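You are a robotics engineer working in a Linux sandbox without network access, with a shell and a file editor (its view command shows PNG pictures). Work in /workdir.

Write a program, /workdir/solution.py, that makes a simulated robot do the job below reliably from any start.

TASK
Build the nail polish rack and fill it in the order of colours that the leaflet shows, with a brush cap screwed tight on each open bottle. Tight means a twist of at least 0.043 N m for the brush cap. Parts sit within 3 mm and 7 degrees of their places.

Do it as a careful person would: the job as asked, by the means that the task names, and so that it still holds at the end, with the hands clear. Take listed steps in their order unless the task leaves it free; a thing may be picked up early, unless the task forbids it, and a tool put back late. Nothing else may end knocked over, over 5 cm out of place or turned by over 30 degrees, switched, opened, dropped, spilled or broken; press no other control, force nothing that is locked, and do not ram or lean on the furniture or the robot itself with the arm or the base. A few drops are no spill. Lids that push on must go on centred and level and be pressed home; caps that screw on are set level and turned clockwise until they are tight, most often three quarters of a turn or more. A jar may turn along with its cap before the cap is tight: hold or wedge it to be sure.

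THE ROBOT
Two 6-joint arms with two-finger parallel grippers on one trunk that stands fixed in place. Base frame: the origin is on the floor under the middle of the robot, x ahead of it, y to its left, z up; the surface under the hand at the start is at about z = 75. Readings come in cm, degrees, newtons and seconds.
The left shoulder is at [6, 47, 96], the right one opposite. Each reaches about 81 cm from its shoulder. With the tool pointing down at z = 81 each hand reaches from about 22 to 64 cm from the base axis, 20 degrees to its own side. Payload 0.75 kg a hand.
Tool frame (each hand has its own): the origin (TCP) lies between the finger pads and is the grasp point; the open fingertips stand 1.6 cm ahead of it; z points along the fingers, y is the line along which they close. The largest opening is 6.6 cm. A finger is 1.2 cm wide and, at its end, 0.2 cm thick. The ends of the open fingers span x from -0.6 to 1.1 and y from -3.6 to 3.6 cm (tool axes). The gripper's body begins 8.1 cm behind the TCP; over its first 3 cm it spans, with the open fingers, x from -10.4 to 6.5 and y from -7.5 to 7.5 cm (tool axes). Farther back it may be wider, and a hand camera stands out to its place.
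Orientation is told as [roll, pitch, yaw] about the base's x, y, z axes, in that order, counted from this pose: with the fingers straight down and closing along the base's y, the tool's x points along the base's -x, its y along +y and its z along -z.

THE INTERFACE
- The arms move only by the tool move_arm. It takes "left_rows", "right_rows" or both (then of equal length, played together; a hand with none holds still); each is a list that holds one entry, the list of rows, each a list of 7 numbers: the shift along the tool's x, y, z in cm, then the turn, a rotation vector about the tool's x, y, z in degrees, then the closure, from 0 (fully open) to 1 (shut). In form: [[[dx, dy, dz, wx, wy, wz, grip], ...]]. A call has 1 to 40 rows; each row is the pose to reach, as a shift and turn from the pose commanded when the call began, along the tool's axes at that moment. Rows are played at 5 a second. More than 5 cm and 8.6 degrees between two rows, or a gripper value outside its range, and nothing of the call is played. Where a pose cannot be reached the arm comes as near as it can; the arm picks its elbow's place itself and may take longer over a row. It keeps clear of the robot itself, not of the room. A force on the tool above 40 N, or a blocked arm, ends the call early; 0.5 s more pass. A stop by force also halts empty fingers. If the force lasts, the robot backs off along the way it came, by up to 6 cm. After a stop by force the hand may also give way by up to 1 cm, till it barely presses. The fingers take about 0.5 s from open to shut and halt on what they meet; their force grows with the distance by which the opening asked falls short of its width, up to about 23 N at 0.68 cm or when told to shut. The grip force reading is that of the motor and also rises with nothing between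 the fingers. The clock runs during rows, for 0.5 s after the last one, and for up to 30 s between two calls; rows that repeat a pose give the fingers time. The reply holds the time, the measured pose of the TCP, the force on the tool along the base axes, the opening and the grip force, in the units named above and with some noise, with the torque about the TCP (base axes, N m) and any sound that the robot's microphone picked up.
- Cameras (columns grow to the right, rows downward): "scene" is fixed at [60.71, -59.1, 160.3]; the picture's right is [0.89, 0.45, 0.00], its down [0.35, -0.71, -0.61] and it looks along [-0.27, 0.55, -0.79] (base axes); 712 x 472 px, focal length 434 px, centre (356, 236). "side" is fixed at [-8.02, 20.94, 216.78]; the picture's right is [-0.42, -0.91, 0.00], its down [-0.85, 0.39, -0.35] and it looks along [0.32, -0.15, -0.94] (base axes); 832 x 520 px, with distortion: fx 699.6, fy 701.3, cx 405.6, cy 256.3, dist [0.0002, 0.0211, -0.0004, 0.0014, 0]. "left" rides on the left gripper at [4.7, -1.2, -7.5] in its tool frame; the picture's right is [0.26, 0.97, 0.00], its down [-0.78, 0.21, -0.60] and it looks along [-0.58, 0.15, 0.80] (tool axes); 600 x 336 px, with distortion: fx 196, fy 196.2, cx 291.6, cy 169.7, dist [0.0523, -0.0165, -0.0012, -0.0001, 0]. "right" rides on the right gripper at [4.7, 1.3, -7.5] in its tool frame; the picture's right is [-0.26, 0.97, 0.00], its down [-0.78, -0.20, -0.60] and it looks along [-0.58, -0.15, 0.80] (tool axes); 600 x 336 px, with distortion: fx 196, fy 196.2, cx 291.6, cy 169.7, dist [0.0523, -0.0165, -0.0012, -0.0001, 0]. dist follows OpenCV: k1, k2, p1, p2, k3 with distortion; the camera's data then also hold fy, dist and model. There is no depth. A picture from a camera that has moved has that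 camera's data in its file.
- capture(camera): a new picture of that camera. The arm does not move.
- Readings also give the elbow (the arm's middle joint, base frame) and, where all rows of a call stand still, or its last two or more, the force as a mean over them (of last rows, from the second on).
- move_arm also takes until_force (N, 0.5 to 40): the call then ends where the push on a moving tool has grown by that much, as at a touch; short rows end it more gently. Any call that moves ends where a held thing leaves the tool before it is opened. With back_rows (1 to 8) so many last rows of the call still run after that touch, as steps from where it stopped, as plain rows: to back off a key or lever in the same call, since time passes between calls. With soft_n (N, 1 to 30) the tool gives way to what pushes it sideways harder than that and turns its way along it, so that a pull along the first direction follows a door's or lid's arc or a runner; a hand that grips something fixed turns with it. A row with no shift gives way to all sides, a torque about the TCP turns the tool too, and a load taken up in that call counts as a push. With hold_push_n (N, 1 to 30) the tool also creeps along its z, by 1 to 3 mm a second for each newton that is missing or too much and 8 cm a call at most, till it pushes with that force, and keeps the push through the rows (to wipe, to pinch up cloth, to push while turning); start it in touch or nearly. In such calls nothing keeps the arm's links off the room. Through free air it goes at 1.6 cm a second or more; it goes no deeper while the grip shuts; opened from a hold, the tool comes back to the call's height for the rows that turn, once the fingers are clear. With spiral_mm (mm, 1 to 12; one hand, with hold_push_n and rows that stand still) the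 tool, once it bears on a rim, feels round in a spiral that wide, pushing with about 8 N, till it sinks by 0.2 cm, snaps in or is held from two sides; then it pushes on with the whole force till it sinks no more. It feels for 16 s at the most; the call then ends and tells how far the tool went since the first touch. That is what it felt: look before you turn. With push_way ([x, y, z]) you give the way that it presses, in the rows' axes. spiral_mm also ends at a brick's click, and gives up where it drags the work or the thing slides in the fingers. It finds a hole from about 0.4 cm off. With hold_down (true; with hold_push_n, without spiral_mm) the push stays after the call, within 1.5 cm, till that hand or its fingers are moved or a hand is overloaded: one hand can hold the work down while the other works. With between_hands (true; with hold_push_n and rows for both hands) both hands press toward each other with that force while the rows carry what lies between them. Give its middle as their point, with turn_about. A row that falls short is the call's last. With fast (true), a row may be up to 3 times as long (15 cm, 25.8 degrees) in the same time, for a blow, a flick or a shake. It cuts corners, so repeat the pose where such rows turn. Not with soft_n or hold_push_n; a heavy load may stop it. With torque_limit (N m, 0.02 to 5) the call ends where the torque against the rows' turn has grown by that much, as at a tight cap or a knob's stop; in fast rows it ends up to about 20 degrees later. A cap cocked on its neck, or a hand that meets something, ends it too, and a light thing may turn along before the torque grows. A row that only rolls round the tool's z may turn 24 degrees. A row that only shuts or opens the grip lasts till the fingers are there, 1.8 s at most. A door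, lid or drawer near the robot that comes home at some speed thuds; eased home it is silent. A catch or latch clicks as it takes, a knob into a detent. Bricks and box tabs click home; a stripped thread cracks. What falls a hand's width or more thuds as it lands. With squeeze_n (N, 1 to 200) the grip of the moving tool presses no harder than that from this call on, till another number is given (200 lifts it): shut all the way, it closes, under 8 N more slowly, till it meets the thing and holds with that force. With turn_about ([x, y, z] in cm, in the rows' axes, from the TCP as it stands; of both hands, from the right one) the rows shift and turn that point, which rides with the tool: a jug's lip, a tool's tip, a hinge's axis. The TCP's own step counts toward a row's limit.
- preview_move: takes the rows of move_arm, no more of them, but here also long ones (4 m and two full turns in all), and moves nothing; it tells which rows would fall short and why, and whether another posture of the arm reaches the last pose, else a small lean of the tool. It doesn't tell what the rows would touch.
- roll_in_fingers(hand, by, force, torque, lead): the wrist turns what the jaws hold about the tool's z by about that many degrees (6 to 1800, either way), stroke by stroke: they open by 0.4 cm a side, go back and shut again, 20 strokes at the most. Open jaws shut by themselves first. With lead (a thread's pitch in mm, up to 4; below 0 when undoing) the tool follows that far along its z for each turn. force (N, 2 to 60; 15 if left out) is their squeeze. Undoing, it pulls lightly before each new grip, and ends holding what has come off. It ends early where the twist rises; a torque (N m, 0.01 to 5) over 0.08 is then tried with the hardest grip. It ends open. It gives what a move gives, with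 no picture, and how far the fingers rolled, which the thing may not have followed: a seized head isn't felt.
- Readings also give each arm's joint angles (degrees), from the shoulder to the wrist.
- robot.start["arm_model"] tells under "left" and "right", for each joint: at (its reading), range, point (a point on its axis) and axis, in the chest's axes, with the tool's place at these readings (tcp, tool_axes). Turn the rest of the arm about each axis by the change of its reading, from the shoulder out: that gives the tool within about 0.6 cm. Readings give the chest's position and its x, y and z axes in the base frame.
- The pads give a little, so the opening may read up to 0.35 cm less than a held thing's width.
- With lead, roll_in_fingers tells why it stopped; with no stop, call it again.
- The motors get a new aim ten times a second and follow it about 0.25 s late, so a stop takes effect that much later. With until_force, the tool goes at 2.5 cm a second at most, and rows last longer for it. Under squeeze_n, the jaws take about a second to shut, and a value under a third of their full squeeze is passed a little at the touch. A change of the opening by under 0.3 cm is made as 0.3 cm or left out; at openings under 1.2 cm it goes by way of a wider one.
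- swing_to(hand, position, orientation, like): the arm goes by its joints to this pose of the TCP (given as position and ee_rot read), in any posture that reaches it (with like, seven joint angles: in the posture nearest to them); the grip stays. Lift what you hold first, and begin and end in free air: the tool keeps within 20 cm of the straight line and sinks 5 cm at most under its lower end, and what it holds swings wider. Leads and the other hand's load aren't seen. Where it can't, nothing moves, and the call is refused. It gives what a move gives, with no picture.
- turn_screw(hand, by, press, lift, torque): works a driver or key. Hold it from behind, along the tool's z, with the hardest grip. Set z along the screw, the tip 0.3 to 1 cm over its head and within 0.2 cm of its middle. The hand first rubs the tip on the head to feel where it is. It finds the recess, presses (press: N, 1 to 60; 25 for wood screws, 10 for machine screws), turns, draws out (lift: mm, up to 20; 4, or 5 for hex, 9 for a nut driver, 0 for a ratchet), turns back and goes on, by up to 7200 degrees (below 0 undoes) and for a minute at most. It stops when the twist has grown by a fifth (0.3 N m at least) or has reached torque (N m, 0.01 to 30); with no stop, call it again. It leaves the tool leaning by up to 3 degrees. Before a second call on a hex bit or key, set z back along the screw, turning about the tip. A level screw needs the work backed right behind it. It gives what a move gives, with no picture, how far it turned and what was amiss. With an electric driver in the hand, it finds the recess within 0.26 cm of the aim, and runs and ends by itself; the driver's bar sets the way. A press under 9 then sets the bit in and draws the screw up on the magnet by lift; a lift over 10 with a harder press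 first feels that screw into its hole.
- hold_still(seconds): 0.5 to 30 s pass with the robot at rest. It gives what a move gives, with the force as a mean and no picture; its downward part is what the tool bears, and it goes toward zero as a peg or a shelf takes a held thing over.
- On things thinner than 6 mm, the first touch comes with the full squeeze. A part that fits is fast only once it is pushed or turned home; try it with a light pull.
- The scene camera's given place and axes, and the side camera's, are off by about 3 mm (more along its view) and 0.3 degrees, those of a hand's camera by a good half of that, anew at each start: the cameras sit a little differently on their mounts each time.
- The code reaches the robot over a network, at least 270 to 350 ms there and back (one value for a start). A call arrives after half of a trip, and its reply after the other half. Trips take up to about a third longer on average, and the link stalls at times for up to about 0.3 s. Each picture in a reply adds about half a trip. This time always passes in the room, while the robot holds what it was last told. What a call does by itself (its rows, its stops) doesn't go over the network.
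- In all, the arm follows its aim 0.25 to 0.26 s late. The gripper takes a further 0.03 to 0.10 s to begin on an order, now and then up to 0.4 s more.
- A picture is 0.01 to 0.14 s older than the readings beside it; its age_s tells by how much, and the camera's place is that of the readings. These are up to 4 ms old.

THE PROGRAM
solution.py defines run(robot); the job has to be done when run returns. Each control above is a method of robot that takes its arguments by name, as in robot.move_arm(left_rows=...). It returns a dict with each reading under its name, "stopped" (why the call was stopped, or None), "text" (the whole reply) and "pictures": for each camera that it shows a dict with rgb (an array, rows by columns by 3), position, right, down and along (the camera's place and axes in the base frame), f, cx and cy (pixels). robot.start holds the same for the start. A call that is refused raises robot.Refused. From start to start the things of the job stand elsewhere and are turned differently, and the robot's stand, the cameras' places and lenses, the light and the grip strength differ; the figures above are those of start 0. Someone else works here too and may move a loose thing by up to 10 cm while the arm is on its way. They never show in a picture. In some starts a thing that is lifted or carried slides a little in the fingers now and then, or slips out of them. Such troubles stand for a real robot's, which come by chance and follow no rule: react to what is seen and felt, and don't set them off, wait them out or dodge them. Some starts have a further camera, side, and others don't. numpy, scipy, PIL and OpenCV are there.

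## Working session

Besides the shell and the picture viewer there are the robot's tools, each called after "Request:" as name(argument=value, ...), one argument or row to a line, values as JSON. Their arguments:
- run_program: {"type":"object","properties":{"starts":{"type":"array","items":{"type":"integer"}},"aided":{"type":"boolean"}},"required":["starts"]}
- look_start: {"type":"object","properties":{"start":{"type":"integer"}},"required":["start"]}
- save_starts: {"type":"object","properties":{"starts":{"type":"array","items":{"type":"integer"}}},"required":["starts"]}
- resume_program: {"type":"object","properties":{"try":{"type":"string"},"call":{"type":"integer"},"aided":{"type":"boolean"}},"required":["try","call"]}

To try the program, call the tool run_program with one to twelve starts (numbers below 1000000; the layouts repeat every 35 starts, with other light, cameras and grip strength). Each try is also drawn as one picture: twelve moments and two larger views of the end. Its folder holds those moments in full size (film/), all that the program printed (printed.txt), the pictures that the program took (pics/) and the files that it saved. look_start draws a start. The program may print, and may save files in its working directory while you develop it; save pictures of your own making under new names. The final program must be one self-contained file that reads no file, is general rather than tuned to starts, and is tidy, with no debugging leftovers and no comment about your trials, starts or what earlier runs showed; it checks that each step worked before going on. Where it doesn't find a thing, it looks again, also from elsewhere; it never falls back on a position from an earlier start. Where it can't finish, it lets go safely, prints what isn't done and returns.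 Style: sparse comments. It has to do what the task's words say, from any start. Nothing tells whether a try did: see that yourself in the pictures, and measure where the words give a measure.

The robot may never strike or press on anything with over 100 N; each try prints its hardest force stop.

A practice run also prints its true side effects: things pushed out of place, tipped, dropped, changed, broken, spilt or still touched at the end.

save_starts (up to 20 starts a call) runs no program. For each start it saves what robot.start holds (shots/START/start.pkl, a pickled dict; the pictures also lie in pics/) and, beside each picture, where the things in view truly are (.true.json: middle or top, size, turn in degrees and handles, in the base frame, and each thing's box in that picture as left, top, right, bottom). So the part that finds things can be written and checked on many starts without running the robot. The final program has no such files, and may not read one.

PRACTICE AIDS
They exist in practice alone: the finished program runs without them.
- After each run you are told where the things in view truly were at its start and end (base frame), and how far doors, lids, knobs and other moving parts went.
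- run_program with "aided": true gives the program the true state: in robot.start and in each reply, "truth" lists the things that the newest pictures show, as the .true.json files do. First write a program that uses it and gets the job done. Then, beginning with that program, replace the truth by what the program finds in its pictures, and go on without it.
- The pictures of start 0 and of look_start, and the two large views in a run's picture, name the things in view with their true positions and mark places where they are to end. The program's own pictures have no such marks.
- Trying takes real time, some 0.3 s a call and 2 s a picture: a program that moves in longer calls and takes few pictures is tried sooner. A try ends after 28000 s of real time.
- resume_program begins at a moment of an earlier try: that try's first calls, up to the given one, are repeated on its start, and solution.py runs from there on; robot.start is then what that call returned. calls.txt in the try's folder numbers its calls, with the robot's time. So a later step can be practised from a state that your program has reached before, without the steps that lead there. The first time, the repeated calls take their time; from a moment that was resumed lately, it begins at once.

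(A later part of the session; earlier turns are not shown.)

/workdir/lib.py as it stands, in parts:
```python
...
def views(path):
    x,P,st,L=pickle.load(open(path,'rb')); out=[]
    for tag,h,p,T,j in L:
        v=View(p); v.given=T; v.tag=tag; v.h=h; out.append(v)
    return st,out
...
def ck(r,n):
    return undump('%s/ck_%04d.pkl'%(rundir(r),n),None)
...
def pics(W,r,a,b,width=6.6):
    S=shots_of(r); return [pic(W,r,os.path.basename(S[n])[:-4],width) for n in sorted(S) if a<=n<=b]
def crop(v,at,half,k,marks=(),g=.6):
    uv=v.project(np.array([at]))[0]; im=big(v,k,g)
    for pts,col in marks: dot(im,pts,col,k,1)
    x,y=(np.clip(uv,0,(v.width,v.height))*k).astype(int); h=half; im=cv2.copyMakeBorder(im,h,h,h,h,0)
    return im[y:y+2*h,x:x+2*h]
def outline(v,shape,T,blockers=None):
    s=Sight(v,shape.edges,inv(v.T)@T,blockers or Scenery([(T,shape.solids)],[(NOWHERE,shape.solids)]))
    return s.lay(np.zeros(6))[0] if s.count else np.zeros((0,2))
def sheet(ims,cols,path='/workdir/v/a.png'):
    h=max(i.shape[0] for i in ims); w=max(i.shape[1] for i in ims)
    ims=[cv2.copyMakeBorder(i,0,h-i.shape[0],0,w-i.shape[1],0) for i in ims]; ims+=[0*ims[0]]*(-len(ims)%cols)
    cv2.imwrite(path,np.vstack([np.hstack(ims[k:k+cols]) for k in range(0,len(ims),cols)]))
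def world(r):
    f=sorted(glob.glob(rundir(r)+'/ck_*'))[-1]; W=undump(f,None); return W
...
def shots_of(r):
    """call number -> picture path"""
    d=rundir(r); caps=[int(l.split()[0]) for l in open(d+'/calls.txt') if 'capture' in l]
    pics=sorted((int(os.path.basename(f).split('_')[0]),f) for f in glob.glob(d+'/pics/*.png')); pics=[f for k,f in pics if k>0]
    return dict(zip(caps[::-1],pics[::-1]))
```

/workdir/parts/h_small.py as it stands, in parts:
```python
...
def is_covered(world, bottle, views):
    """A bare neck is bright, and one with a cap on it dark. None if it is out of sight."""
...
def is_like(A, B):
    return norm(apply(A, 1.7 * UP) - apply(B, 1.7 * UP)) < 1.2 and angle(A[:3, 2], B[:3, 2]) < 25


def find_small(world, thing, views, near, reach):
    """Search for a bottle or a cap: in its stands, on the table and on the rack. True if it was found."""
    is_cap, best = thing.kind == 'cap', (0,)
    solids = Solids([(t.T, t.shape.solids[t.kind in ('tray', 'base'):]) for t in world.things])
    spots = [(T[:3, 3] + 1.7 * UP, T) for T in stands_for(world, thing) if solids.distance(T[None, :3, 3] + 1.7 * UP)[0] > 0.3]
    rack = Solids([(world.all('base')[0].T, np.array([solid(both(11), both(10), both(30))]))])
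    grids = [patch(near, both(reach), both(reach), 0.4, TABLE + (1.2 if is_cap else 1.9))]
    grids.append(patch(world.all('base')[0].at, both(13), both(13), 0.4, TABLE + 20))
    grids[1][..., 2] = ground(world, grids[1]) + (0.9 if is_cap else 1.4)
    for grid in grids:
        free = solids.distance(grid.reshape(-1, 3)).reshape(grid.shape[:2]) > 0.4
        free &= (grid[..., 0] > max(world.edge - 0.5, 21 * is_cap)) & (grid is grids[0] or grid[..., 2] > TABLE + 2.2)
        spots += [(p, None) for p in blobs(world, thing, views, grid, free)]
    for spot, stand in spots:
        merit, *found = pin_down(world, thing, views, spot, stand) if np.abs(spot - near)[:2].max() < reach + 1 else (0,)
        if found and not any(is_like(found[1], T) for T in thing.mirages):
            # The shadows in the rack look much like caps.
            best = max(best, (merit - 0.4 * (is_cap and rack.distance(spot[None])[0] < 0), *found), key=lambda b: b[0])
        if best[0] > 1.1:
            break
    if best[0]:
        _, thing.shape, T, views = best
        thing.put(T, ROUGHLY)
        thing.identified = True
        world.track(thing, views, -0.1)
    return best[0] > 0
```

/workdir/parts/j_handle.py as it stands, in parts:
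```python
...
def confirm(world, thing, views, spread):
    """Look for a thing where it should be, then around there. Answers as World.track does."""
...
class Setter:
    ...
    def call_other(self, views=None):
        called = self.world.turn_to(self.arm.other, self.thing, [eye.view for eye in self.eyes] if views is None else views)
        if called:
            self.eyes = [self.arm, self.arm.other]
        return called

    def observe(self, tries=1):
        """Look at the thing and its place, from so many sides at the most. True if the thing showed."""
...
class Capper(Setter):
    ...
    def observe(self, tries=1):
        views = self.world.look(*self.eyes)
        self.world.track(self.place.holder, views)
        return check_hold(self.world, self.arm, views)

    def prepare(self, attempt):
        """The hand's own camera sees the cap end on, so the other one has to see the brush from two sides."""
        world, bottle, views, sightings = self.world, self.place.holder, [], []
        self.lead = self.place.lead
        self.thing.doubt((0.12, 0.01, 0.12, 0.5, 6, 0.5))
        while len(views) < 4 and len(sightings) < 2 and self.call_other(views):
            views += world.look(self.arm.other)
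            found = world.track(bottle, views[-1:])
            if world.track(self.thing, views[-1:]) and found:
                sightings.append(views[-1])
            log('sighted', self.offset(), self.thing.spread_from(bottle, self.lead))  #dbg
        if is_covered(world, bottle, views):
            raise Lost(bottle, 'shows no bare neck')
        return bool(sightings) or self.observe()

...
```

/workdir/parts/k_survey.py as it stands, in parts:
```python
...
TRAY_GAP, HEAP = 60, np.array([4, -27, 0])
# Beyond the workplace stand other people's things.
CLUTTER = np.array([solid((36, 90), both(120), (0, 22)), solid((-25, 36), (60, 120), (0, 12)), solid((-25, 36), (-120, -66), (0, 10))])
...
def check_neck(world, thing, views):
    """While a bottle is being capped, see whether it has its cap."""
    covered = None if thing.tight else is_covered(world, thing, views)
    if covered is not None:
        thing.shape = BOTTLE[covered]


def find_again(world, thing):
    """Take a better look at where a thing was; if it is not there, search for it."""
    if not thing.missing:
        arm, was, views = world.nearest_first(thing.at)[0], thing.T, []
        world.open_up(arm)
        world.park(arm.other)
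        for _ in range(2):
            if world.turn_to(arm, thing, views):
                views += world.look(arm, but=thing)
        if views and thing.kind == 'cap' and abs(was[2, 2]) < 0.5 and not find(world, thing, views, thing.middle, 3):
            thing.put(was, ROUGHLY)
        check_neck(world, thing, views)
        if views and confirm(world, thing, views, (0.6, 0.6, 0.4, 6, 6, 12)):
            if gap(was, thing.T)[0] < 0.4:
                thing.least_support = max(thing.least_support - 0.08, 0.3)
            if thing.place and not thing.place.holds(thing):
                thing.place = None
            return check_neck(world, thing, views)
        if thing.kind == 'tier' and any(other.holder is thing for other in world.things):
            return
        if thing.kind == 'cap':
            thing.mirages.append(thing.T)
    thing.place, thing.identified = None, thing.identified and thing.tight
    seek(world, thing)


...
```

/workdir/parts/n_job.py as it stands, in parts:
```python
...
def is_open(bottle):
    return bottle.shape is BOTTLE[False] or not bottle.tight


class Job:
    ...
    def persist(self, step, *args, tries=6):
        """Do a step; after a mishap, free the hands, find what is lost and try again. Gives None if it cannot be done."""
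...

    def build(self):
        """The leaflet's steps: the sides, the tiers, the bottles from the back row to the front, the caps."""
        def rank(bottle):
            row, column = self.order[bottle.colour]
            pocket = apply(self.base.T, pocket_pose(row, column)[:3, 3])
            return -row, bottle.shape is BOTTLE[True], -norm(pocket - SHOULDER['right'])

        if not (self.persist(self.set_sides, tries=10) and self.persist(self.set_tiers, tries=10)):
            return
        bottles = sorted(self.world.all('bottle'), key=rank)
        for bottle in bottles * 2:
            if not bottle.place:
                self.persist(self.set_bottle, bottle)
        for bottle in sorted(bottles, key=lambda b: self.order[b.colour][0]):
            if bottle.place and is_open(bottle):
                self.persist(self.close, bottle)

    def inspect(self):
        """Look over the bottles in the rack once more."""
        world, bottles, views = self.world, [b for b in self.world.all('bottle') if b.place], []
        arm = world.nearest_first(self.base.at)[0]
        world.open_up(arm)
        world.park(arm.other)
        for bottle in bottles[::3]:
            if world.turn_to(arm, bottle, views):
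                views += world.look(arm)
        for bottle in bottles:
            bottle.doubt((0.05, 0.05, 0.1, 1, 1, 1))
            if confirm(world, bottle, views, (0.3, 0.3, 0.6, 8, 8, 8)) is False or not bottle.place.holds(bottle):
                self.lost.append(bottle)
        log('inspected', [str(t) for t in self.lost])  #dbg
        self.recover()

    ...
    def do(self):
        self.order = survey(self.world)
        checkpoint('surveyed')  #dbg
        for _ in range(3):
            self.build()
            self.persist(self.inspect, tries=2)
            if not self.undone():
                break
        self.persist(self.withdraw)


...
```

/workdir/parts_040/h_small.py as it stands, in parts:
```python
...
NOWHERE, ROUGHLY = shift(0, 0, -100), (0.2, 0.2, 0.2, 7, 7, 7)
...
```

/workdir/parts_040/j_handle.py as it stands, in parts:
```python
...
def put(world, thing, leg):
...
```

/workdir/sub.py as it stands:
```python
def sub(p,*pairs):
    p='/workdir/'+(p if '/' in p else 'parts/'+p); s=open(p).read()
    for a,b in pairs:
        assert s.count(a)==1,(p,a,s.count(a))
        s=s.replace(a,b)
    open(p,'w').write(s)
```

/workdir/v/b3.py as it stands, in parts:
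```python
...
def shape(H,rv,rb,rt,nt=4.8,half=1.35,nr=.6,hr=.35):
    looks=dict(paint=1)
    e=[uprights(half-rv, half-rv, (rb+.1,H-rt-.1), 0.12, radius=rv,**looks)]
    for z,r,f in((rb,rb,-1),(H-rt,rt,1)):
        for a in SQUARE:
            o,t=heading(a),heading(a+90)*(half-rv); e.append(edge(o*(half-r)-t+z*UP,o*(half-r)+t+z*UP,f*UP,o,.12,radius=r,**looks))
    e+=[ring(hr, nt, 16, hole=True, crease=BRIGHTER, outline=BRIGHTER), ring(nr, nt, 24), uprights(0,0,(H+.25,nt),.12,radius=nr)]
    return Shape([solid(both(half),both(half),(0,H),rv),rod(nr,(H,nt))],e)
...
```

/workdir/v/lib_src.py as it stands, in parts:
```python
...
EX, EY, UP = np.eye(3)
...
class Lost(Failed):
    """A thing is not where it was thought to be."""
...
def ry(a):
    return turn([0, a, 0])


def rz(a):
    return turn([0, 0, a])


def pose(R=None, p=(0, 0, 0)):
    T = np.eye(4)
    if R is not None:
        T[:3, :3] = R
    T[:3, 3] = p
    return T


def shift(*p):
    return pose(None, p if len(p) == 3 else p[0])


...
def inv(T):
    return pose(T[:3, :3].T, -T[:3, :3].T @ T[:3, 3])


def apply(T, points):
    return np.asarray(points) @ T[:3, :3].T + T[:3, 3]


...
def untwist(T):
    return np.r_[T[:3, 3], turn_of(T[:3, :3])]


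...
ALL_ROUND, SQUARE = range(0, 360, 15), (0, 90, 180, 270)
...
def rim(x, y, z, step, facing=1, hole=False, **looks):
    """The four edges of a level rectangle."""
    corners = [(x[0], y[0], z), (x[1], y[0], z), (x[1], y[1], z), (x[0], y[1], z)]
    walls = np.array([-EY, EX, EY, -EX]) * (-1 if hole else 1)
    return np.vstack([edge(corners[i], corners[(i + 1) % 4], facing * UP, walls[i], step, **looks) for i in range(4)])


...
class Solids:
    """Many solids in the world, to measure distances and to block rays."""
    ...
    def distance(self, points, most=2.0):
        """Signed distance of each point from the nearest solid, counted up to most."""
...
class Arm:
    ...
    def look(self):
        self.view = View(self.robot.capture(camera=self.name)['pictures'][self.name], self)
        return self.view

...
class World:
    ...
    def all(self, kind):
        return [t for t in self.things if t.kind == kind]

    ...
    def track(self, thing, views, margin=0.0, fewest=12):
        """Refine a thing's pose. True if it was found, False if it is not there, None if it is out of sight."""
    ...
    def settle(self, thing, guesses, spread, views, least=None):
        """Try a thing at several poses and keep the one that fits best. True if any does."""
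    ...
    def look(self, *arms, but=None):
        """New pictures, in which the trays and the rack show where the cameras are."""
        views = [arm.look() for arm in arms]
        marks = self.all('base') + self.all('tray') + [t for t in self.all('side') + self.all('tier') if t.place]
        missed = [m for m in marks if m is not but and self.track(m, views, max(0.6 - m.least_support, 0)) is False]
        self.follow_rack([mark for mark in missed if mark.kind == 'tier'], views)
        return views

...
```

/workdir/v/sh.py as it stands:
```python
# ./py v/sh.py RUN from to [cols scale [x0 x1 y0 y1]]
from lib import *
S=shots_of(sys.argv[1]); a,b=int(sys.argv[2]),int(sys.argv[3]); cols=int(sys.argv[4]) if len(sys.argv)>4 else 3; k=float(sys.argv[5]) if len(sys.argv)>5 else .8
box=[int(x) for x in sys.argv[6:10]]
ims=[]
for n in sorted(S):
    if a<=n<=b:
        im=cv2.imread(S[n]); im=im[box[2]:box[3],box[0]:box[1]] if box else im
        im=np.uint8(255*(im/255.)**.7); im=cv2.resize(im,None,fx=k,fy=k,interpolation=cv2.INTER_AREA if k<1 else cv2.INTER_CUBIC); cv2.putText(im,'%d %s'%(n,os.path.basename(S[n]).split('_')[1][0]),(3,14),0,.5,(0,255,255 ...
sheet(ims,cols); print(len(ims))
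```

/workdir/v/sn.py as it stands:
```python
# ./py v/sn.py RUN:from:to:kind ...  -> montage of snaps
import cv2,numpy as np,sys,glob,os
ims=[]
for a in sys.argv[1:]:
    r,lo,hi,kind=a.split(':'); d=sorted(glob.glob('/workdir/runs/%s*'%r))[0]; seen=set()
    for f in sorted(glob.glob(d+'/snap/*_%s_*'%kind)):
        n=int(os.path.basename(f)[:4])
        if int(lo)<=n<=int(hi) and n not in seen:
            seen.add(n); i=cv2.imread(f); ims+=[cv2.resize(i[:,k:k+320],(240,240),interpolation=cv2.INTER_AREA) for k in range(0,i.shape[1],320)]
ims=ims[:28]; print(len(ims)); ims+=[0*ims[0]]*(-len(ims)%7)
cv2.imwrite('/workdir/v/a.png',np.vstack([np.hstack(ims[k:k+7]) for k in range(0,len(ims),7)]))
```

```bash
cd /workdir; ./lg 052_start93 'TROUBLE|END|LEG|find|MIRAGE' | cut -c1-150 | awk '/LEG cap/{f=1} f' | head -50; echo; ./lg 052_start69 'TROUBLE|END|LEG|find|RACK' | cut -c1-150 | awk '/LEG side/{f=1} f' | head -70; ./py v/sn.py 052_start82:515:562:bottle
```

```text
LEG cap right 3.22 3.22 True w 1.70 tilts 31.27 59.88 [.31 2.9 .6 2.9 ] [35.73 -25.86 76.42] 91.27
END cap [-.01 -.1 -.12] 1.90 
LEG cap right 3.64 3.64 True w 1.70 tilts 31.99 60.16 [.2 2.9 .6 2.9] [58.63 -8.65 75.85] 91.99
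END cap [.02 -.03 .11] .62 
LEG cap right .60 5.92 False w 1.70 tilts 2.19 .00 [.52 3.5 .49 2.9 ] [51.15 -21.95 76.42] 92.19
TROUBLE the cap is not where it was 754
find cap False [. . -100.] .00
find cap True [50.59 -31.38 76.58] 91.74
LEG cap right 2.72 2.72 True w 1.70 tilts 46.74 44.71 [.26 2.9 .6 2.9 ] [49.88 -29.84 76.53] 91.74
END cap [-. .04 .01] .95 
TROUBLE the cap cannot be taken 886
find cap True [74.04 -17.89 75.81] 91.11
LEG cap right 11.19 11.19 ROUGH False w 3.84 tilts 48.00 47.48 [-.03 4.64 -.08 4.54] [72.43 -17.43 75.74] 91.05
TROUBLE there is no free way 912
LEG cap right 2.90 2.90 True w 1.70 tilts 39.35 52.45 [.3 2.9 .6 2.9] [32.6 -30.27 76.24] 91.85
END cap [.12 -.26 -.01] 2.95 

LEG side left .27 .27 True w .60 tilts 14.96 15.00 [.6 2.4 .6 1.8] [36.89 24.48 76.17] .08
END side [.06 -.06 .05] .16 
LEG side left .00 .00 True w .60 tilts .14 .02 [.6 2.4 .6 1.8] [52.14 24.49 76.15] .14
END side [.04 -.07 .04] .23 
LEG tier left .00 .00 True w 4.20 tilts .17 .02 [.39 6. .6 5.4 ] [34.97 39.48 76.44] .17
END tier [.11 -.07 .02] .12 
LEG tier left .01 .01 True w 4.20 tilts .17 .02 [.38 6. .6 5.4 ] [45.79 37.4 76.43] .17
TROUBLE the tier is not where it was 225
find tier True [40.5 37.49 76.49] .09
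LEG tier left .00 .00 True w 4.20 tilts .09 .02 [.45 6. .6 5.4 ] [40.5 37.49 76.49] .09
END tier [.09 -.05 .03] .30 
LEG tier left .30 .30 True w 4.20 tilts 11.88 15.00 [.49 6. .6 5.4 ] [60.81 43.9 76.38] 3.16
END tier [.1 .05 .02] .22 
LEG purple bottle right 7.14 7.14 ROUGH False w 4.11 tilts 36.00 36.98 [.25 5.91 -.13 5.31] [26.18 -23.83 76.3 ] 91.07
find purple bottle True [34.21 14.43 76.16] 87.72
END purple bottle [.29 -.28 -.12] 5.40 
LEG purple bottle left 2.03 2.03 True w 2.70 tilts 42.93 45.04 [.34 3.9 .42 3.9 ] [34.71 16.13 76.23] 87.72
END purple bottle [-.03 .06 -.1 ] 1.09 
LEG pink bottle right 2.98 2.98 True w 2.70 tilts 18.43 7.35 [-.03 4.5 .6 3.9 ] [28.2 -9.92 76.89] 16.97
END pink bottle [.11 .02 -.05] .69 
LEG brown bottle right .16 .16 True w 2.70 tilts .46 .16 [.32 3.9 .52 3.9 ] [58.72 -29.51 77.24] .46
END brown bottle [.04 -.04 -.14] 1.42 
LEG teal bottle right .10 .10 True w 2.70 tilts .51 .08 [.6 4.5 .57 3.9 ] [36.36 -19.31 77.29] .51
END teal bottle [.18 .12 .04] .86 
LEG green bottle right .18 .18 True w 2.70 tilts 7.21 7.41 [.6 4.5 .35 3.4 ] [43.16 -18.25 77.13] .30
END green bottle [.07 .09 -.14] 1.02 
LEG blue bottle right .01 6.27 False w 2.70 tilts 1.66 .00 [.39 4.5 .57 3.9 ] [25.53 -16.59 76.25] 91.10
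END blue bottle [.05 -.04 -.32] 3.20 
LEG blue bottle right 3.05 3.05 True w 1.70 tilts 46.13 44.98 [.25 2.9 .6 2.9 ] [33.47 -17.63 76.63] 91.07
TROUBLE the blue bottle is not where it was 486
RACK FOLLOWED
LEG blue bottle right 3.49 3.49 True w 1.70 tilts 31.09 59.98 [.28 2.9 .6 2.9 ] [33.46 -17.65 76.94] 91.07
RACK FOLLOWED
END blue bottle [.03 .21 .15] 1.38 
LEG red bottle right 1.16 1.16 True w 1.70 tilts 14.59 14.72 [.6 3.5 .6 2.9] [43.26 -31.77 77.24] .41
TROUBLE a pose is out of reach 530
LEG red bottle right 1.19 1.19 True w 1.70 tilts 11.84 14.66 [.6 3.5 .6 2.9] [33.74 -17.7 77.24] 3.16
END red bottle [-.03 -.35 -.06] 2.77 
LEG orange bottle right 1.53 5.03 False w 2.70 tilts 31.11 60.00 [.44 4.5 .47 3.9 ] [32.03 -34.78 76.9 ] 91.11
END orange bottle [.07 -.02 .05] .50 
LEG orange bottle right 1.00 1.00 True w 1.70 tilts 14.60 14.69 [.6 3.5 .43 2.9 ] [33.49 -17.61 77.42] .40
END orange bottle [-.08 -.15 -.01] .96 
LEG yellow bottle right 1.01 1.01 True w 1.70 tilts 15.17 14.64 [.6 3.5 .6 2.9] [57.93 -37.95 77.27] .17
TROUBLE the tier does not take the yellow bottle 703
LEG yellow bottle right .94 .94 True w 1.70 tilts 5.81 14.55 [.6 3.5 .6 2.9] [32.87 -17.6 77.47] 9.19
END yellow bottle [-.01 -.01 -.22] .68 
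LEG cap right 2.82 2.82 True w 1.70 tilts 46.29 44.68 [.22 2.9 .51 2.9 ] [43.7 -23.53 76.47] 91.29
END cap [.02 .07 .1 ] .43 
LEG cap right 4.62 4.62 True w 1.70 tilts 30.68 60.29 [.16 2.9 .6 2.9 ] [58.62 -25.6 76.44] 90.68
END cap [.01 -.07 -.03] .93 
LEG cap right .73 6.03 False w 1.70 tilts 11.92 15.00 [.42 3.5 .36 2.9 ] [51.82 -10.89 76.28] 93.08
END cap [.33 -.15 -.22] 2.20 
LEG cap right 2.76 2.76 True w 1.70 tilts 46.99 44.23 [.24 2.9 .6 2.9 ] [32.75 -29.74 76.24] 91.99
END cap [-.01 .01 .07] 1.21 
LEG cap right 4.91 10.18 False w 1.70 tilts .09 .00 [-.03 3.5 .34 2.4 ] [58.15 -19.8 76.35] 89.91
END cap [-.29 -.25 .03] 1.93 
LEG cap right 2.67 2.67 True w 1.70 tilts 52.31 36.44 [.2 2.9 .6 2.9] [32.13 -29.84 76.48] 89.81
END cap [.06 .07 .08] 1.04 
7
```

View /workdir/v/a.png

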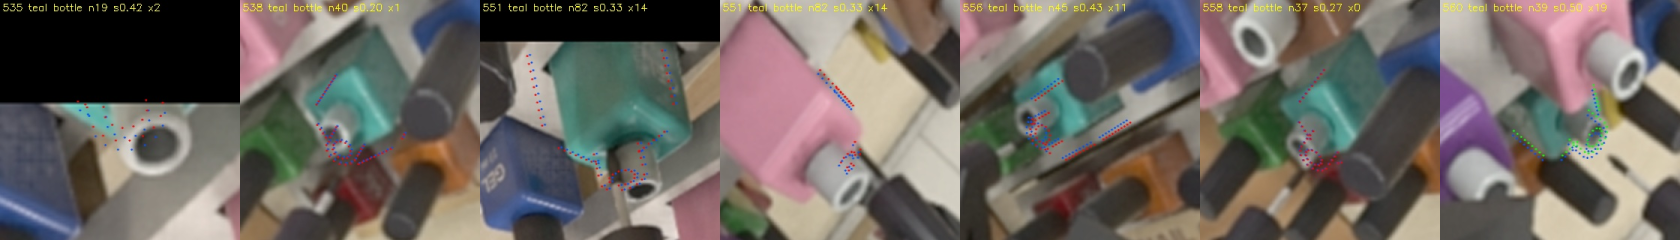

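```bash
cd /workdir; ./lg 052_start69 | awk '/LEG blue bottle right 3.05/{f=1} f' | grep -v "tray\|base b\| side b\|tier b" | head -12 | cut -c1-150; echo ...; ./lg 052_start69 | awk '/LEG red bottle right 1.16/{f=1} f' | grep -v "tray\|base b\| side b" | head -24 | cut -c1-150; echo ...;  ./lg 052_start69 | awk '/LEG yellow bottle right 1.01/{f=1} f' | grep -v "tray\|base b\| side b\|tier b" | head -60 | cut -c1-150
```

```text
LEG blue bottle right 3.05 3.05 True w 1.70 tilts 46.13 44.98 [.25 2.9 .6 2.9 ] [33.47 -17.63 76.63] 91.07
 blue bottle b1.8 n109 s0.66 x30 
 plain .50 .53
 blue bottle b1.9 n96 s0.50 x1 NO
 blue bottle b20.4 n96 s0.49 x0 NO
TROUBLE the blue bottle is not where it was 486
== ck 486 trouble t=968 cpu=46
RACK FOLLOWED
 blue bottle b2.1 n205 s0.66 x18 
LEG blue bottle right 3.49 3.49 True w 1.70 tilts 31.09 59.98 [.28 2.9 .6 2.9 ] [33.46 -17.65 76.94] 91.07
 blue bottle b1.3 n91 s0.85 x4 
 blue bottle b1.6 n97 s0.90 x2 
...
LEG red bottle right 1.16 1.16 True w 1.70 tilts 14.59 14.72 [.6 3.5 .6 2.9] [43.26 -31.77 77.24] .41
 red bottle b1.0 n56 s0.88 x4 
 red bottle b1.1 n58 s0.81 x2 
at grasp [. -.08 -.05] F [13. 6. -5.] w 3.46
 red bottle b4.1 n32 s0.60 x1 
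in hand [-.1 .07 -.05 .45 .14 .04] [.03 .02 .11 .3 .41 1.14] 1.66
 tier b0.4 n17 s0.59 x1 NO
 tier b0.4 n167 s1.00 x3 
 tier b0.4 n23 s0.72 x2 
 red bottle b1.2 n23 s0.61 x0 
 tier b0.4 n14 s0.79 x1 
 tier b0.4 n164 s0.99 x5 
 tier b0.4 n20 s0.70 x1 
 red bottle b1.1 n25 s0.46 x0 NO
 red bottle b14.3 n25 s0.71 x6 
hover [-.05 .81 1.43] [.03 .03 .23 .44 .72 .91]
TROUBLE a pose is out of reach 530
== ck 530 trouble t=1054 cpu=50
 tier b1.4 n33 s0.94 x2 
 plain .37 .39
 red bottle b0.9 n46 s0.37 x2 NO
 red bottle b9.2 n46 s0.49 x8 NO
 plain .39 .39
 red bottle b1.1 n46 s0.39 x2 NO
...
LEG yellow bottle right 1.01 1.01 True w 1.70 tilts 15.17 14.64 [.6 3.5 .6 2.9] [57.93 -37.95 77.27] .17
 plain .51 .72
 yellow bottle b1.0 n54 s0.57 x2 
 yellow bottle b1.1 n51 s0.60 x20 
at grasp [-.05 -.02 .04] F [-18. -6. .] w 3.51
 yellow bottle b4.3 n29 s0.58 x2 
in hand [-.05 .06 .03 .6 -1.09 -.54] [.03 .03 .11 .38 .39 1.13] 1.66
 yellow bottle b1.2 n23 s0.78 x0 
 yellow bottle b1.1 n23 s0.78 x0 
hover [-. -.04 2.04] [.02 .03 .1 .32 .35 .69]
near [-.05 -.16 1.15]
press .70 0 .00 [.14 .17 .99] F [-6. -14. .] w 1.66
press .79 1.50 .20 [.12 -.06 .9 ] F [1. 2. 6.] w 1.66
press .70 2.50 .20 [.07 .04 .85] F [2. . 8.] w 1.66
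 yellow bottle b3.0 n23 s0.76 x4 
sunk [.07 .09 .82] 2.30 .88
 plain .58 .63
 yellow bottle b1.1 n94 s0.58 x4 
hover [.05 .01 2.37] [.02 .02 .03 .26 .23 .55]
near [.05 .06 1.51]
press .70 0 .00 [. .13 .93] F [3. 5. 10.] w 1.66
press .73 1.50 .20 [.1 .08 .91] F [-1. 1. 7.] w 1.66
press .71 2.50 .20 [-. -.22 .87] F [2. 3. 8.] w 1.66
 yellow bottle b2.9 n76 s0.68 x10 
sunk [.04 -.16 .99] .89 1.02
 yellow bottle b1.1 n81 s0.78 x10 
hover [-.02 .13 2.28] [.02 .02 .03 .23 .23 .46]
near [. -.16 1.75]
press .70 0 .00 [.07 -.07 1.07] F [-2. -4. 9.] w 1.66
press .87 1.50 .20 [.07 -.02 1.08] F [-8. -16. 5.] w 1.66
press .88 2.50 .20 [.05 -.35 .92] F [3. 3. 11.] w 1.66
 yellow bottle b2.9 n60 s0.61 x11 
sunk [-. -.33 .96] 1.75 1.00
 plain .60 .85
 yellow bottle b1.2 n77 s0.70 x7 
hover [.03 .06 2.05] [.03 .02 .03 .23 .25 .44]
near [-.01 .16 1.6 ]
press .70 0 .00 [.05 .33 1.16] F [4. 5. 12.] w 1.66
press .96 1.50 .20 [.05 -.02 1.06] F [7. 12. 13.] w 1.66
press .86 2.50 .20 [.12 .16 1.06] F [3. 5. 14.] w 1.66
 plain .59 .78
 yellow bottle b2.9 n68 s0.63 x33 
sunk [.03 -.1 1.11] 1.50 1.14
TROUBLE the tier does not take the yellow bottle 703
== ck 703 trouble t=1392 cpu=61
 yellow bottle b1.1 n23 s0.33 x1 NO
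 yellow bottle b14.4 n23 s0.33 x0 NO
 yellow bottle b1.4 n23 s0.33 x1 NO
 yellow bottle b14.4 n23 s0.55 x16 NO
hover [-.06 -.15 .74] [.06 .02 .05 .3 .89 .55]
press .34 .00 .00 [.01 -.16 .23] F [-. . 6.] w 1.66
press -.15 .00 .00 [.11 -.08 .2 ] F [-4. -5. 11.] w 1.66
press -.15 2.00 .00 [.16 -.05 .16] F [-10. -9. 11.] w 1.66
 yellow bottle b3.2 n23 s0.27 x0 NO
 yellow bottle b14.7 n23 s0.27 x0 NO
sunk [.18 -.02 .2 ] .49 .21
 yellow bottle b2.8 n47 s0.62 x25 
LEG yellow bottle right .94 .94 True w 1.70 tilts 5.81 14.55 [.6 3.5 .6 2.9] [32.87 -17.6 77.47] 9.19
 plain .43 .68
 yellow bottle b1.1 n96 s0.53 x1 
```

```bash
cd /workdir; cat v/z.py; ./py v/sh.py 052_start66 316 400 5 .55
```

```text
# ./py v/z.py RUN n:x:y:half ...
from lib import *
S=shots_of(sys.argv[1]); ims=[]
for a in sys.argv[2:]:
    n,x,y,h=map(int,a.split(':')); im=cv2.copyMakeBorder(cv2.imread(S[n]),h,h,h,h,0)[y:y+2*h,x:x+2*h]
    im=cv2.resize(np.uint8(255*(im/255.)**.7),(360,360),interpolation=cv2.INTER_CUBIC); cv2.putText(im,str(n),(3,14),0,.5,(0,255,255),1); ims.append(im)
sheet(ims,4)
23
```

View /workdir/v/a.png

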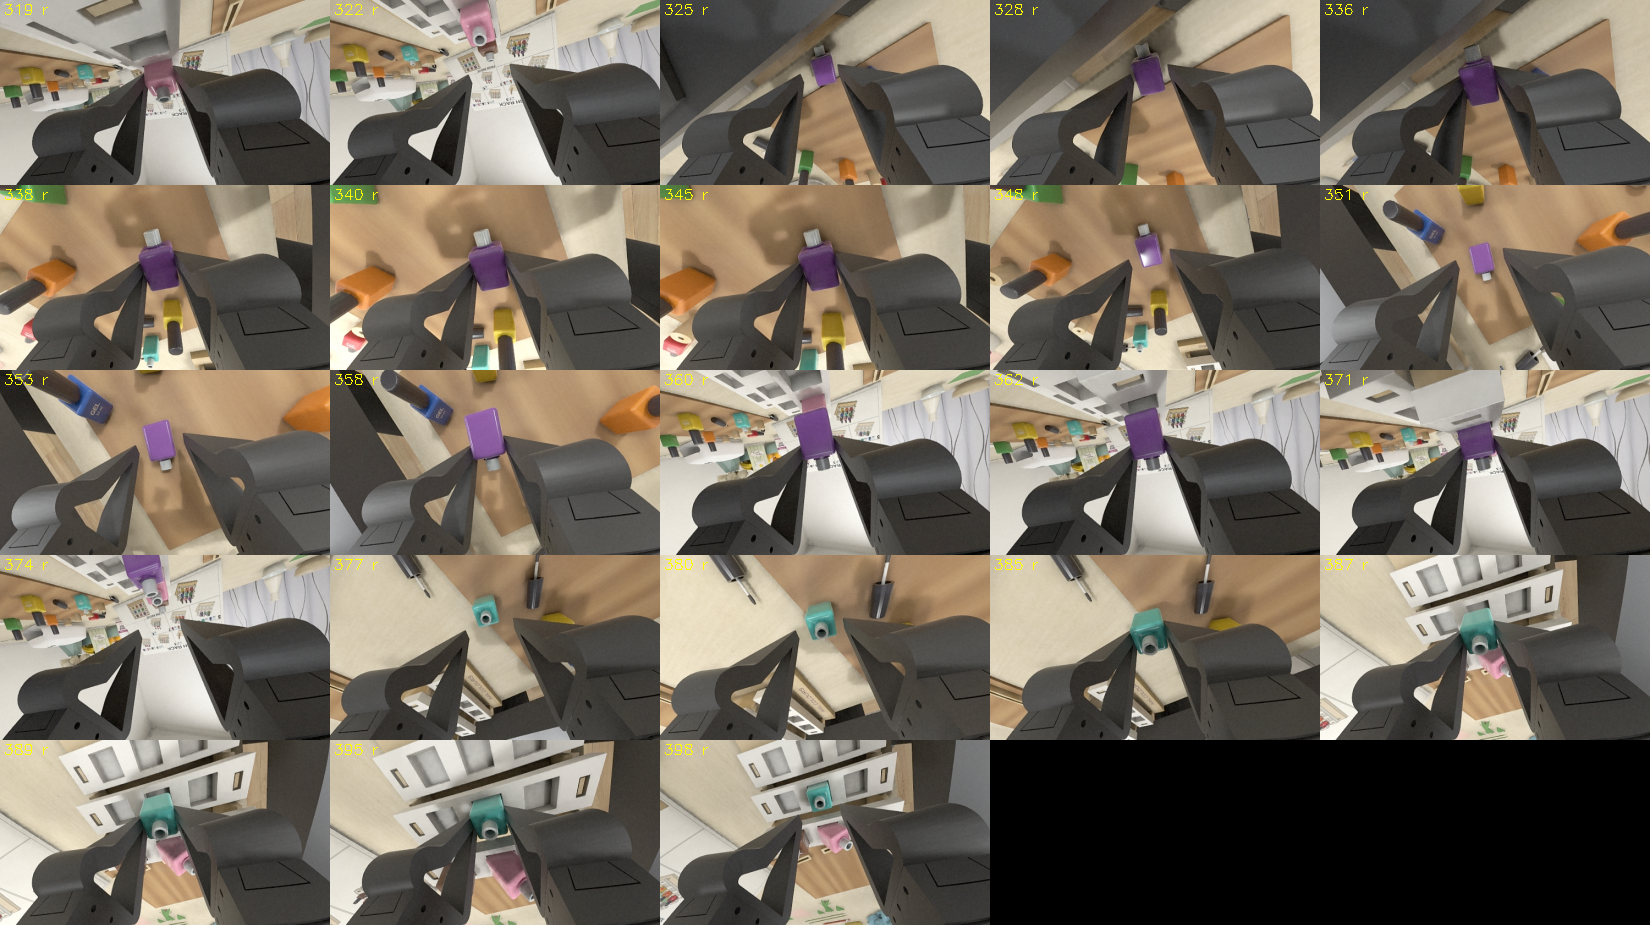

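```bash
cd /workdir; ./lg 052_start66 'TROUBLE|END|LEG|find|in hand|at grasp|hover|sunk|slid' | awk '/no bare neck/{f=1} f' | head -42 | cut -c1-150; grep -h inspected runs/04[89]*/log.txt runs/05[12]*/log.txt | sort | uniq -c; grep -n "POCKET\|^BOTTLE\|NECK_TOP\b.*=" parts/b_shapes.py | head; grep -n "def bottle_shape" -A22 parts/b_shapes.py; grep -n "class Thing" -A75 parts/d_filter.py
```

```text
TROUBLE the pink bottle shows no bare neck 894
hover [-.22 .02 .87] [.03 .02 .05 .37 .48 2.11]
sunk [-.28 .21 .04] .45 .04
find pink bottle False [. . -100.] .00
find pink bottle False [. . -100.] .00
find pink bottle True [30.24 4.41 85.53] 87.16
LEG pink bottle left 2.71 2.71 True w 2.70 tilts 27.22 59.99 [.52 4.5 .35 3.4 ] [31.97 4.02 85.61] 87.16
at grasp [.08 .01 -.11] F [9. -13. 1.] w 4.47
in hand [.38 -.06 .07 -1.01 -7.55 -.87] [.03 .02 .06 .34 .54 .78] 2.63
TROUBLE the pink bottle cannot be made out in the fingers 973
hover [-.05 -.01 .93] [.1 .03 .1 .42 1.57 .82]
sunk [.37 -.3 .89] .61 .91
hover [.42 -.29 .9 ] [.13 .03 .12 .67 2.68 .97]
sunk [.64 -.41 .89] .89 .91
hover [.35 -.14 .9 ] [.16 .04 .13 .85 3.45 1.1 ]
sunk [.49 -.26 1.03] 6.98 1.26
hover [.21 -.15 1.02] [.06 .02 .07 .39 1.14 .79]
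sunk [.28 -.17 .94] .33 .96
TROUBLE the pink bottle does not come to rest 1005
hover [.09 .18 1.52] [.06 .02 .06 .4 .99 .93]
sunk [.69 -.1 .61] 1.79 .71
LEG pink bottle left 2.43 2.43 True w 2.70 tilts 43.08 52.51 [.6 4.5 .35 3.4 ] [31.58 22.05 77.95] 95.57
at grasp [.04 .02 -.1 ] F [. . 5.] w 4.46
in hand [.08 . -.06 . .11 . ] [.12 .03 .12 1.2 2.57 1.2 ] 2.61
TROUBLE the pink bottle cannot be made out in the fingers 1044
hover [-.3 -.3 1.3] [.04 .02 .03 .41 1.33 .63]
sunk [. -.34 .1 ] .22 .11
TROUBLE the pink bottle is not where it was 1059
find pink bottle True [29.15 21.76 76.92] 89.06
LEG pink bottle left 1.84 1.84 True w 2.70 tilts 51.56 37.55 [.43 4.5 .35 3.4 ] [30.66 22.68 76.95] 89.06
at grasp [.04 -.04 .02] F [-9. 3. 6.] w 4.50
in hand [-.12 -.01 -.09 -.01 -.57 -.28] [.03 .03 .05 .45 .3 .58] 2.62
hover [-.11 .01 2.02] [.02 .03 .04 .37 .25 .39]
sunk [.05 .07 -.01] .34 .00
END pink bottle [.11 .03 . ] .68 
LEG cap right 2.69 2.69 True w 1.70 tilts 51.50 37.14 [.19 2.9 .6 2.9 ] [39.58 -37.74 76.47] 89.00
at grasp [-.09 . -.07] F [-7. -6. 5.] w 2.86
in hand [-.08 .03 -.02 .14 .25 1.15] [.09 .03 .11 .77 1.63 2. ] 1.59
hover [-.06 -.23 3.47] [.04 .04 .04 .59 .63 2.1 ]
sunk [.11 .08 .05] .74 .05
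END cap [.1 .08 .06] .75 
LEG cap right 1.04 6.40 False w 1.70 tilts 9.50 7.50 [.44 3.5 .41 2.9 ] [59.72 -33.19 75.78] 92.00
      1 inspected ['blue bottle']
      1 inspected ['pink bottle']
      1 inspected ['yellow bottle', 'blue bottle']
      1 inspected ['yellow bottle']
     40 inspected []
7:ROW_PITCH, ROW_RISE, POCKET_PITCH = 4.7, 2.6, 4.8
9:POCKET_DEPTH = 1.2
11:NECK_RADIUS, BORE_RADIUS, NECK_TOP = 0.6, 0.35, 4.8
103:    pockets = [hole((c - 1.4, c + 1.4), both(1.4), 0.8, 0.35) for c in (-POCKET_PITCH, 0, POCKET_PITCH)]
149:    edges += [ring(BORE_RADIUS, NECK_TOP, 12, hole=True, crease=BRIGHTER, outline=BRIGHTER), ring(NECK_RADIUS, NECK_TOP, 16),
150:              uprights(0, 0, (BODY_HEIGHT + 0.25, NECK_TOP), 0.2, radius=NECK_RADIUS)]
173:BOTTLE = {capped: bottle_shape(capped) for capped in (False, True)}
139:def bottle_shape(capped):
140-    core = BODY_HALF - BODY_CORNER
141-    solids = [solid(both(BODY_HALF), both(BODY_HALF), (0, BODY_HEIGHT), BODY_CORNER)]
142-    edges = [uprights(core, core, (0.25, BODY_HEIGHT - 0.2), 0.2, radius=BODY_CORNER, paint=1)]
143-    for (z, r, facing), a in itertools.product(((0.2, 0.2, -1), (BODY_HEIGHT - 0.12, 0.12, 1)), SQUARE):
144-        middle, along = heading(a) * (BODY_HALF - r) + z * UP, heading(a + 90) * core
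145-        edges.append(edge(middle - along, middle + along, facing * UP, heading(a), 0.2, radius=r, paint=1))
146-    if capped:
147-        more, others = cap_parts(CAP_SEAT)
148-        return Shape(solids + more, edges + others, (1, 2))
149-    edges += [ring(BORE_RADIUS, NECK_TOP, 12, hole=True, crease=BRIGHTER, outline=BRIGHTER), ring(NECK_RADIUS, NECK_TOP, 16),
150-              uprights(0, 0, (BODY_HEIGHT + 0.25, NECK_TOP), 0.2, radius=NECK_RADIUS)]
151-    return Shape(solids + [rod(NECK_RADIUS, (BODY_HEIGHT, NECK_TOP))], edges, (1, 0))
152-
153-
154-def leaflet_shape():
155-    x, y = both(21), (0, 30)
156-    solids = [solid(x, y, (-0.6, -0.1)), solid(both(16), y, (-13, -0.1))]
157-    return Shape(solids, [rim(x, y, 0, 0.8, crease=EITHER), rim(*MAP, 0, 0.3, crease=DARKER)])
158-
159-
160-def dryer_shape():
161-    x, y, corner = 9.5, 10.7, 4.5
47:class Thing:
48-    """A rigid thing. It lies in the world, or rides on a holder: a hand or another thing."""
49-
50-    def __init__(self, known, kind, shape, T, spread, colour=None):
51-        self.known, self.kind, self.shape, self.colour = known, kind, shape, colour
52-        self.part = known.block(np.ones(6))
53-        self.holder, self.anchor = None, T
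54-        self.place, self.last_seen, self.identified, self.mirages = None, None, kind != 'bottle', []
55-        self.turned, self.tight = 0.0, True
56-        self.least_support = {'tier': 0.68, 'side': 0.4}.get(kind, 0.5)
57-        self.put(T, spread)
58-
59-    def __str__(self):
60-        return f'{self.colour} {self.kind}' if self.colour else self.kind
61-
62-    def likeness(self, shares, paint):
63-        return 0.5 + 0.5 * verdicts(self.colour)[paint[:, None], tone_cell(shares)]
64-
65-    @property
66-    def local(self):
67-        return self.anchor @ twist(self.known.x[self.part])
68-
69-    @property
70-    def T(self):
71-        return self.local if self.holder is None else self.holder.T @ self.local
72-
73-    @property
74-    def at(self):
75-        return self.T[:3, 3]
76-
77-    @property
78-    def middle(self):
79-        return apply(self.T, self.shape.solids[0, :3])
80-
81-    @property
82-    def missing(self):
83-        return self.at[2] < 0
84-
85-    def vanish(self):
86-        if not self.missing:
87-            self.last_seen = self.middle
88-        self.put(NOWHERE, ROUGHLY)
89-
90-    def jacobian(self):
91-        J = self.known.own(self.part, self.T)
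92-        return J if self.holder is None else J + self.holder.jacobian()
93-
94-    def put(self, T, spread, holder=None):
95-        """Start anew from the pose T; it and its spread are told in the holder's axes."""
96-        self.holder, self.anchor = holder, T
97-        self.known.restart(self.part, spread_about(T, np.eye(3), spread))
98-
99-    def doubt(self, spread):
100-        self.known.P[self.part, self.part] += spread_about(self.local, np.eye(3), spread)
101-
102-    def reframe(self, T):
103-        """Move the thing by T in its own frame and keep what is known of the pose."""
104-        known, A = self.known, adjoint(inv(T))
105-        self.anchor = self.local @ T
106-        known.x[self.part] = 0
107-        known.P[self.part] = A @ known.P[self.part]
108-        known.P[:, self.part] = known.P[:, self.part] @ A.T
109-
110-    def hand_over(self, holder):
111-        """Change the holder and keep what is known of the pose."""
112-        known, T = self.known, self.T
113-        B = adjoint(inv(T)) @ (self.jacobian() - (0 if holder is None else holder.jacobian()))
114-        known.P[self.part] = B @ known.P
115-        known.P[:, self.part] = known.P @ B.T
116-        known.x[self.part] = 0
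117-        self.holder, self.anchor = holder, T if holder is None else inv(holder.T) @ T
118-
119-    def spread_from(self, other, point):
120-        """How unsure a point of this thing is, as seen from another frame."""
121-        B = adjoint(inv(self.T @ shift(point))) @ (self.jacobian() - other.jacobian())
122-        return np.sqrt(np.maximum(np.diag(B @ self.known.P @ B.T), 0))
```

```bash
cd /workdir; cp -r parts parts_052; cat > /tmp/e1.py <<'E'
from sub import sub
sub('h_small.py',("""    is_cap, best = thing.kind == 'cap', (0,)
""","""    is_cap, best = thing.kind == 'cap', (0,)
    taken = Solids([(t.T, t.shape.solids) for t in world.all('bottle') + world.all('cap')])
"""),
("""        if found and not any(is_like(found[1], T) for T in thing.mirages):
""","""        if found and taken.distance(apply(found[1], [1.7 * UP]))[0] > 0 and not any(is_like(found[1], T) for T in thing.mirages):
"""))
sub('k_survey.py',("""        if thing.kind == 'tier' and any(""","""        if thing.kind == 'bottle' and thing.place and world.settle(thing, thing.place.T @ PERCHED, (0.3, 0.3, 0.3, 5, 5, 5), views, 0.55):
            thing.place = None
            return check_neck(world, thing, views)
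        if thing.kind == 'tier' and any("""),
("""# Beyond the workplace""","""# A bottle with one edge of its foot in the pocket and the other on the rim.
PERCHED = np.array([pose(rz(a)) @ shift(-0.25, 0, 0.73) @ pose(ry(22)) for a in SQUARE])
# Beyond the workplace"""))
sub('j_handle.py',("""        world, bottle, views, sightings = self.world, self.place.holder, [], []
""","""        world, bottle, views, found, sightings = self.world, self.place.holder, [], [], 0
"""),
("""        while len(views) < 4 and len(sightings) < 2 and self.call_other(views):
            views += world.look(self.arm.other)
            found = world.track(bottle, views[-1:])
            if world.track(self.thing, views[-1:]) and found:
                sightings.append(views[-1])
""","""        while len(views) < 4 and sightings < 2 and self.call_other(views):
            views += world.look(self.arm.other)
            found.append(world.track(bottle, views[-1:]))
            if found[-1] is False and found.count(False) > 1:
                found[-1] = confirm(world, bottle, views, (0.3, 0.3, 0.2, 4, 4, 4))
            sightings += bool(world.track(self.thing, views[-1:]) and found[-1])
"""),
("""        if is_covered(world, bottle, views):
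""","""        if found.count(False) > 2 and not any(found):
            raise Lost(bottle)
        if is_covered(world, bottle, views):
"""),
("""        return bool(sightings) or self.observe()""","""        return sightings > 0 or self.observe()"""))
sub('n_job.py',("""    def build(self):
        \"\"\"The leaflet's steps: the sides, the tiers, the bottles from the back row to the front, the caps.\"\"\"
        def rank(bottle):""","""    def set_bottles(self):
        \"\"\"From the back row to the front.\"\"\"
        def rank(bottle):"""),
("""        if not (self.persist(self.set_sides, tries=10) and self.persist(self.set_tiers, tries=10)):
            return
        bottles = sorted(self.world.all('bottle'), key=rank)
        for bottle in bottles * 2:
            if not bottle.place:
                self.persist(self.set_bottle, bottle)
        for bottle in sorted(bottles, key=lambda b: self.order[b.colour][0]):
            if bottle.place and is_open(bottle):
                self.persist(self.close, bottle)
""","""        for bottle in sorted(self.world.all('bottle'), key=rank):
            if not bottle.place:
                self.persist(self.set_bottle, bottle)

    def build(self):
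        \"\"\"The leaflet's steps: the sides, the tiers, the bottles, the caps.\"\"\"
        if not (self.persist(self.set_sides, tries=10) and self.persist(self.set_tiers, tries=10)):
            return
        self.set_bottles()
        self.persist(self.inspect, tries=2)
        self.set_bottles()
        for bottle in sorted(self.world.all('bottle'), key=lambda b: self.order[b.colour][0]):
            if bottle.place and is_open(bottle):
                self.persist(self.close, bottle)
        self.persist(self.inspect, tries=2)
"""),
("""            self.build()
            self.persist(self.inspect, tries=2)
""","""            self.build()
"""),
("""\"\"\"Look over the bottles in the rack once more.\"\"\"""","""\"\"\"Look over the bottles in the rack from several sides.\"\"\""""),
("bottles[::3]","bottles[::4]"))
E
PYTHONPATH=. python3 /tmp/e1.py
cat > v/t11.py <<'E'
from lib import *
import lib
J=ck('052_start66',894); W=J.world
S=shots_of('052_start66'); print([ (n,os.path.basename(S[n])) for n in sorted(S) if 894<n<925])
def lg(*a): print(*a)
W.track.__globals__['log']=lg
b=[t for t in W.all('bottle') if t.colour=='pink'][0]
for a in W.arms.values(): a.held=None
for c in W.all('cap'): c.put(NOWHERE,ROUGHLY)
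V=pics(W,'052_start66',int(sys.argv[1]),int(sys.argv[2]))
for v in V:
    for t in W.all('tier'): W.track(t,[v])
print(W.settle(b, b.place.T @ PERCHED, (0.3, 0.3, 0.3, 5, 5, 5), V, 0.55), untwist(inv(b.place.T)@b.T))
sheet([crop(v,b.middle,150,4,[(outline(v,b.shape,b.T),(0,255,0))]) for v in V],4)
E
./py v/t11.py 908 914
```

```text
[(898, '961_right.png'), (900, '963_right.png'), (904, '967_right.png'), (907, '970_right.png'), (910, '973_left.png'), (912, '975_left.png'), (913, '976_left.png'), (915, '978_left.png'), (917, '980_left.png'), (919, '982_left.png'), (921, '985_left.png'), (922, '986_left.png'), (924, '988_left.png')]
      tier b0.8 n21 s0.82 x1 
      tier b0.8 n31 s0.89 x1 
      tier b0.8 n111 s0.95 x1 
      tier b1.2 n84 s0.87 x3 
      tier b1.0 n97 s0.88 x2 
      tier b0.9 n106 s0.96 x1 
      tier b1.2 n74 s0.89 x2 
      tier b1.0 n97 s0.94 x1 
      tier b0.9 n104 s0.95 x1 
     settle pink bottle [0.41 0.4  0.85 0.39]
True [   0.51   -0.      0.65   51.12   -1.55 -172.04]
```

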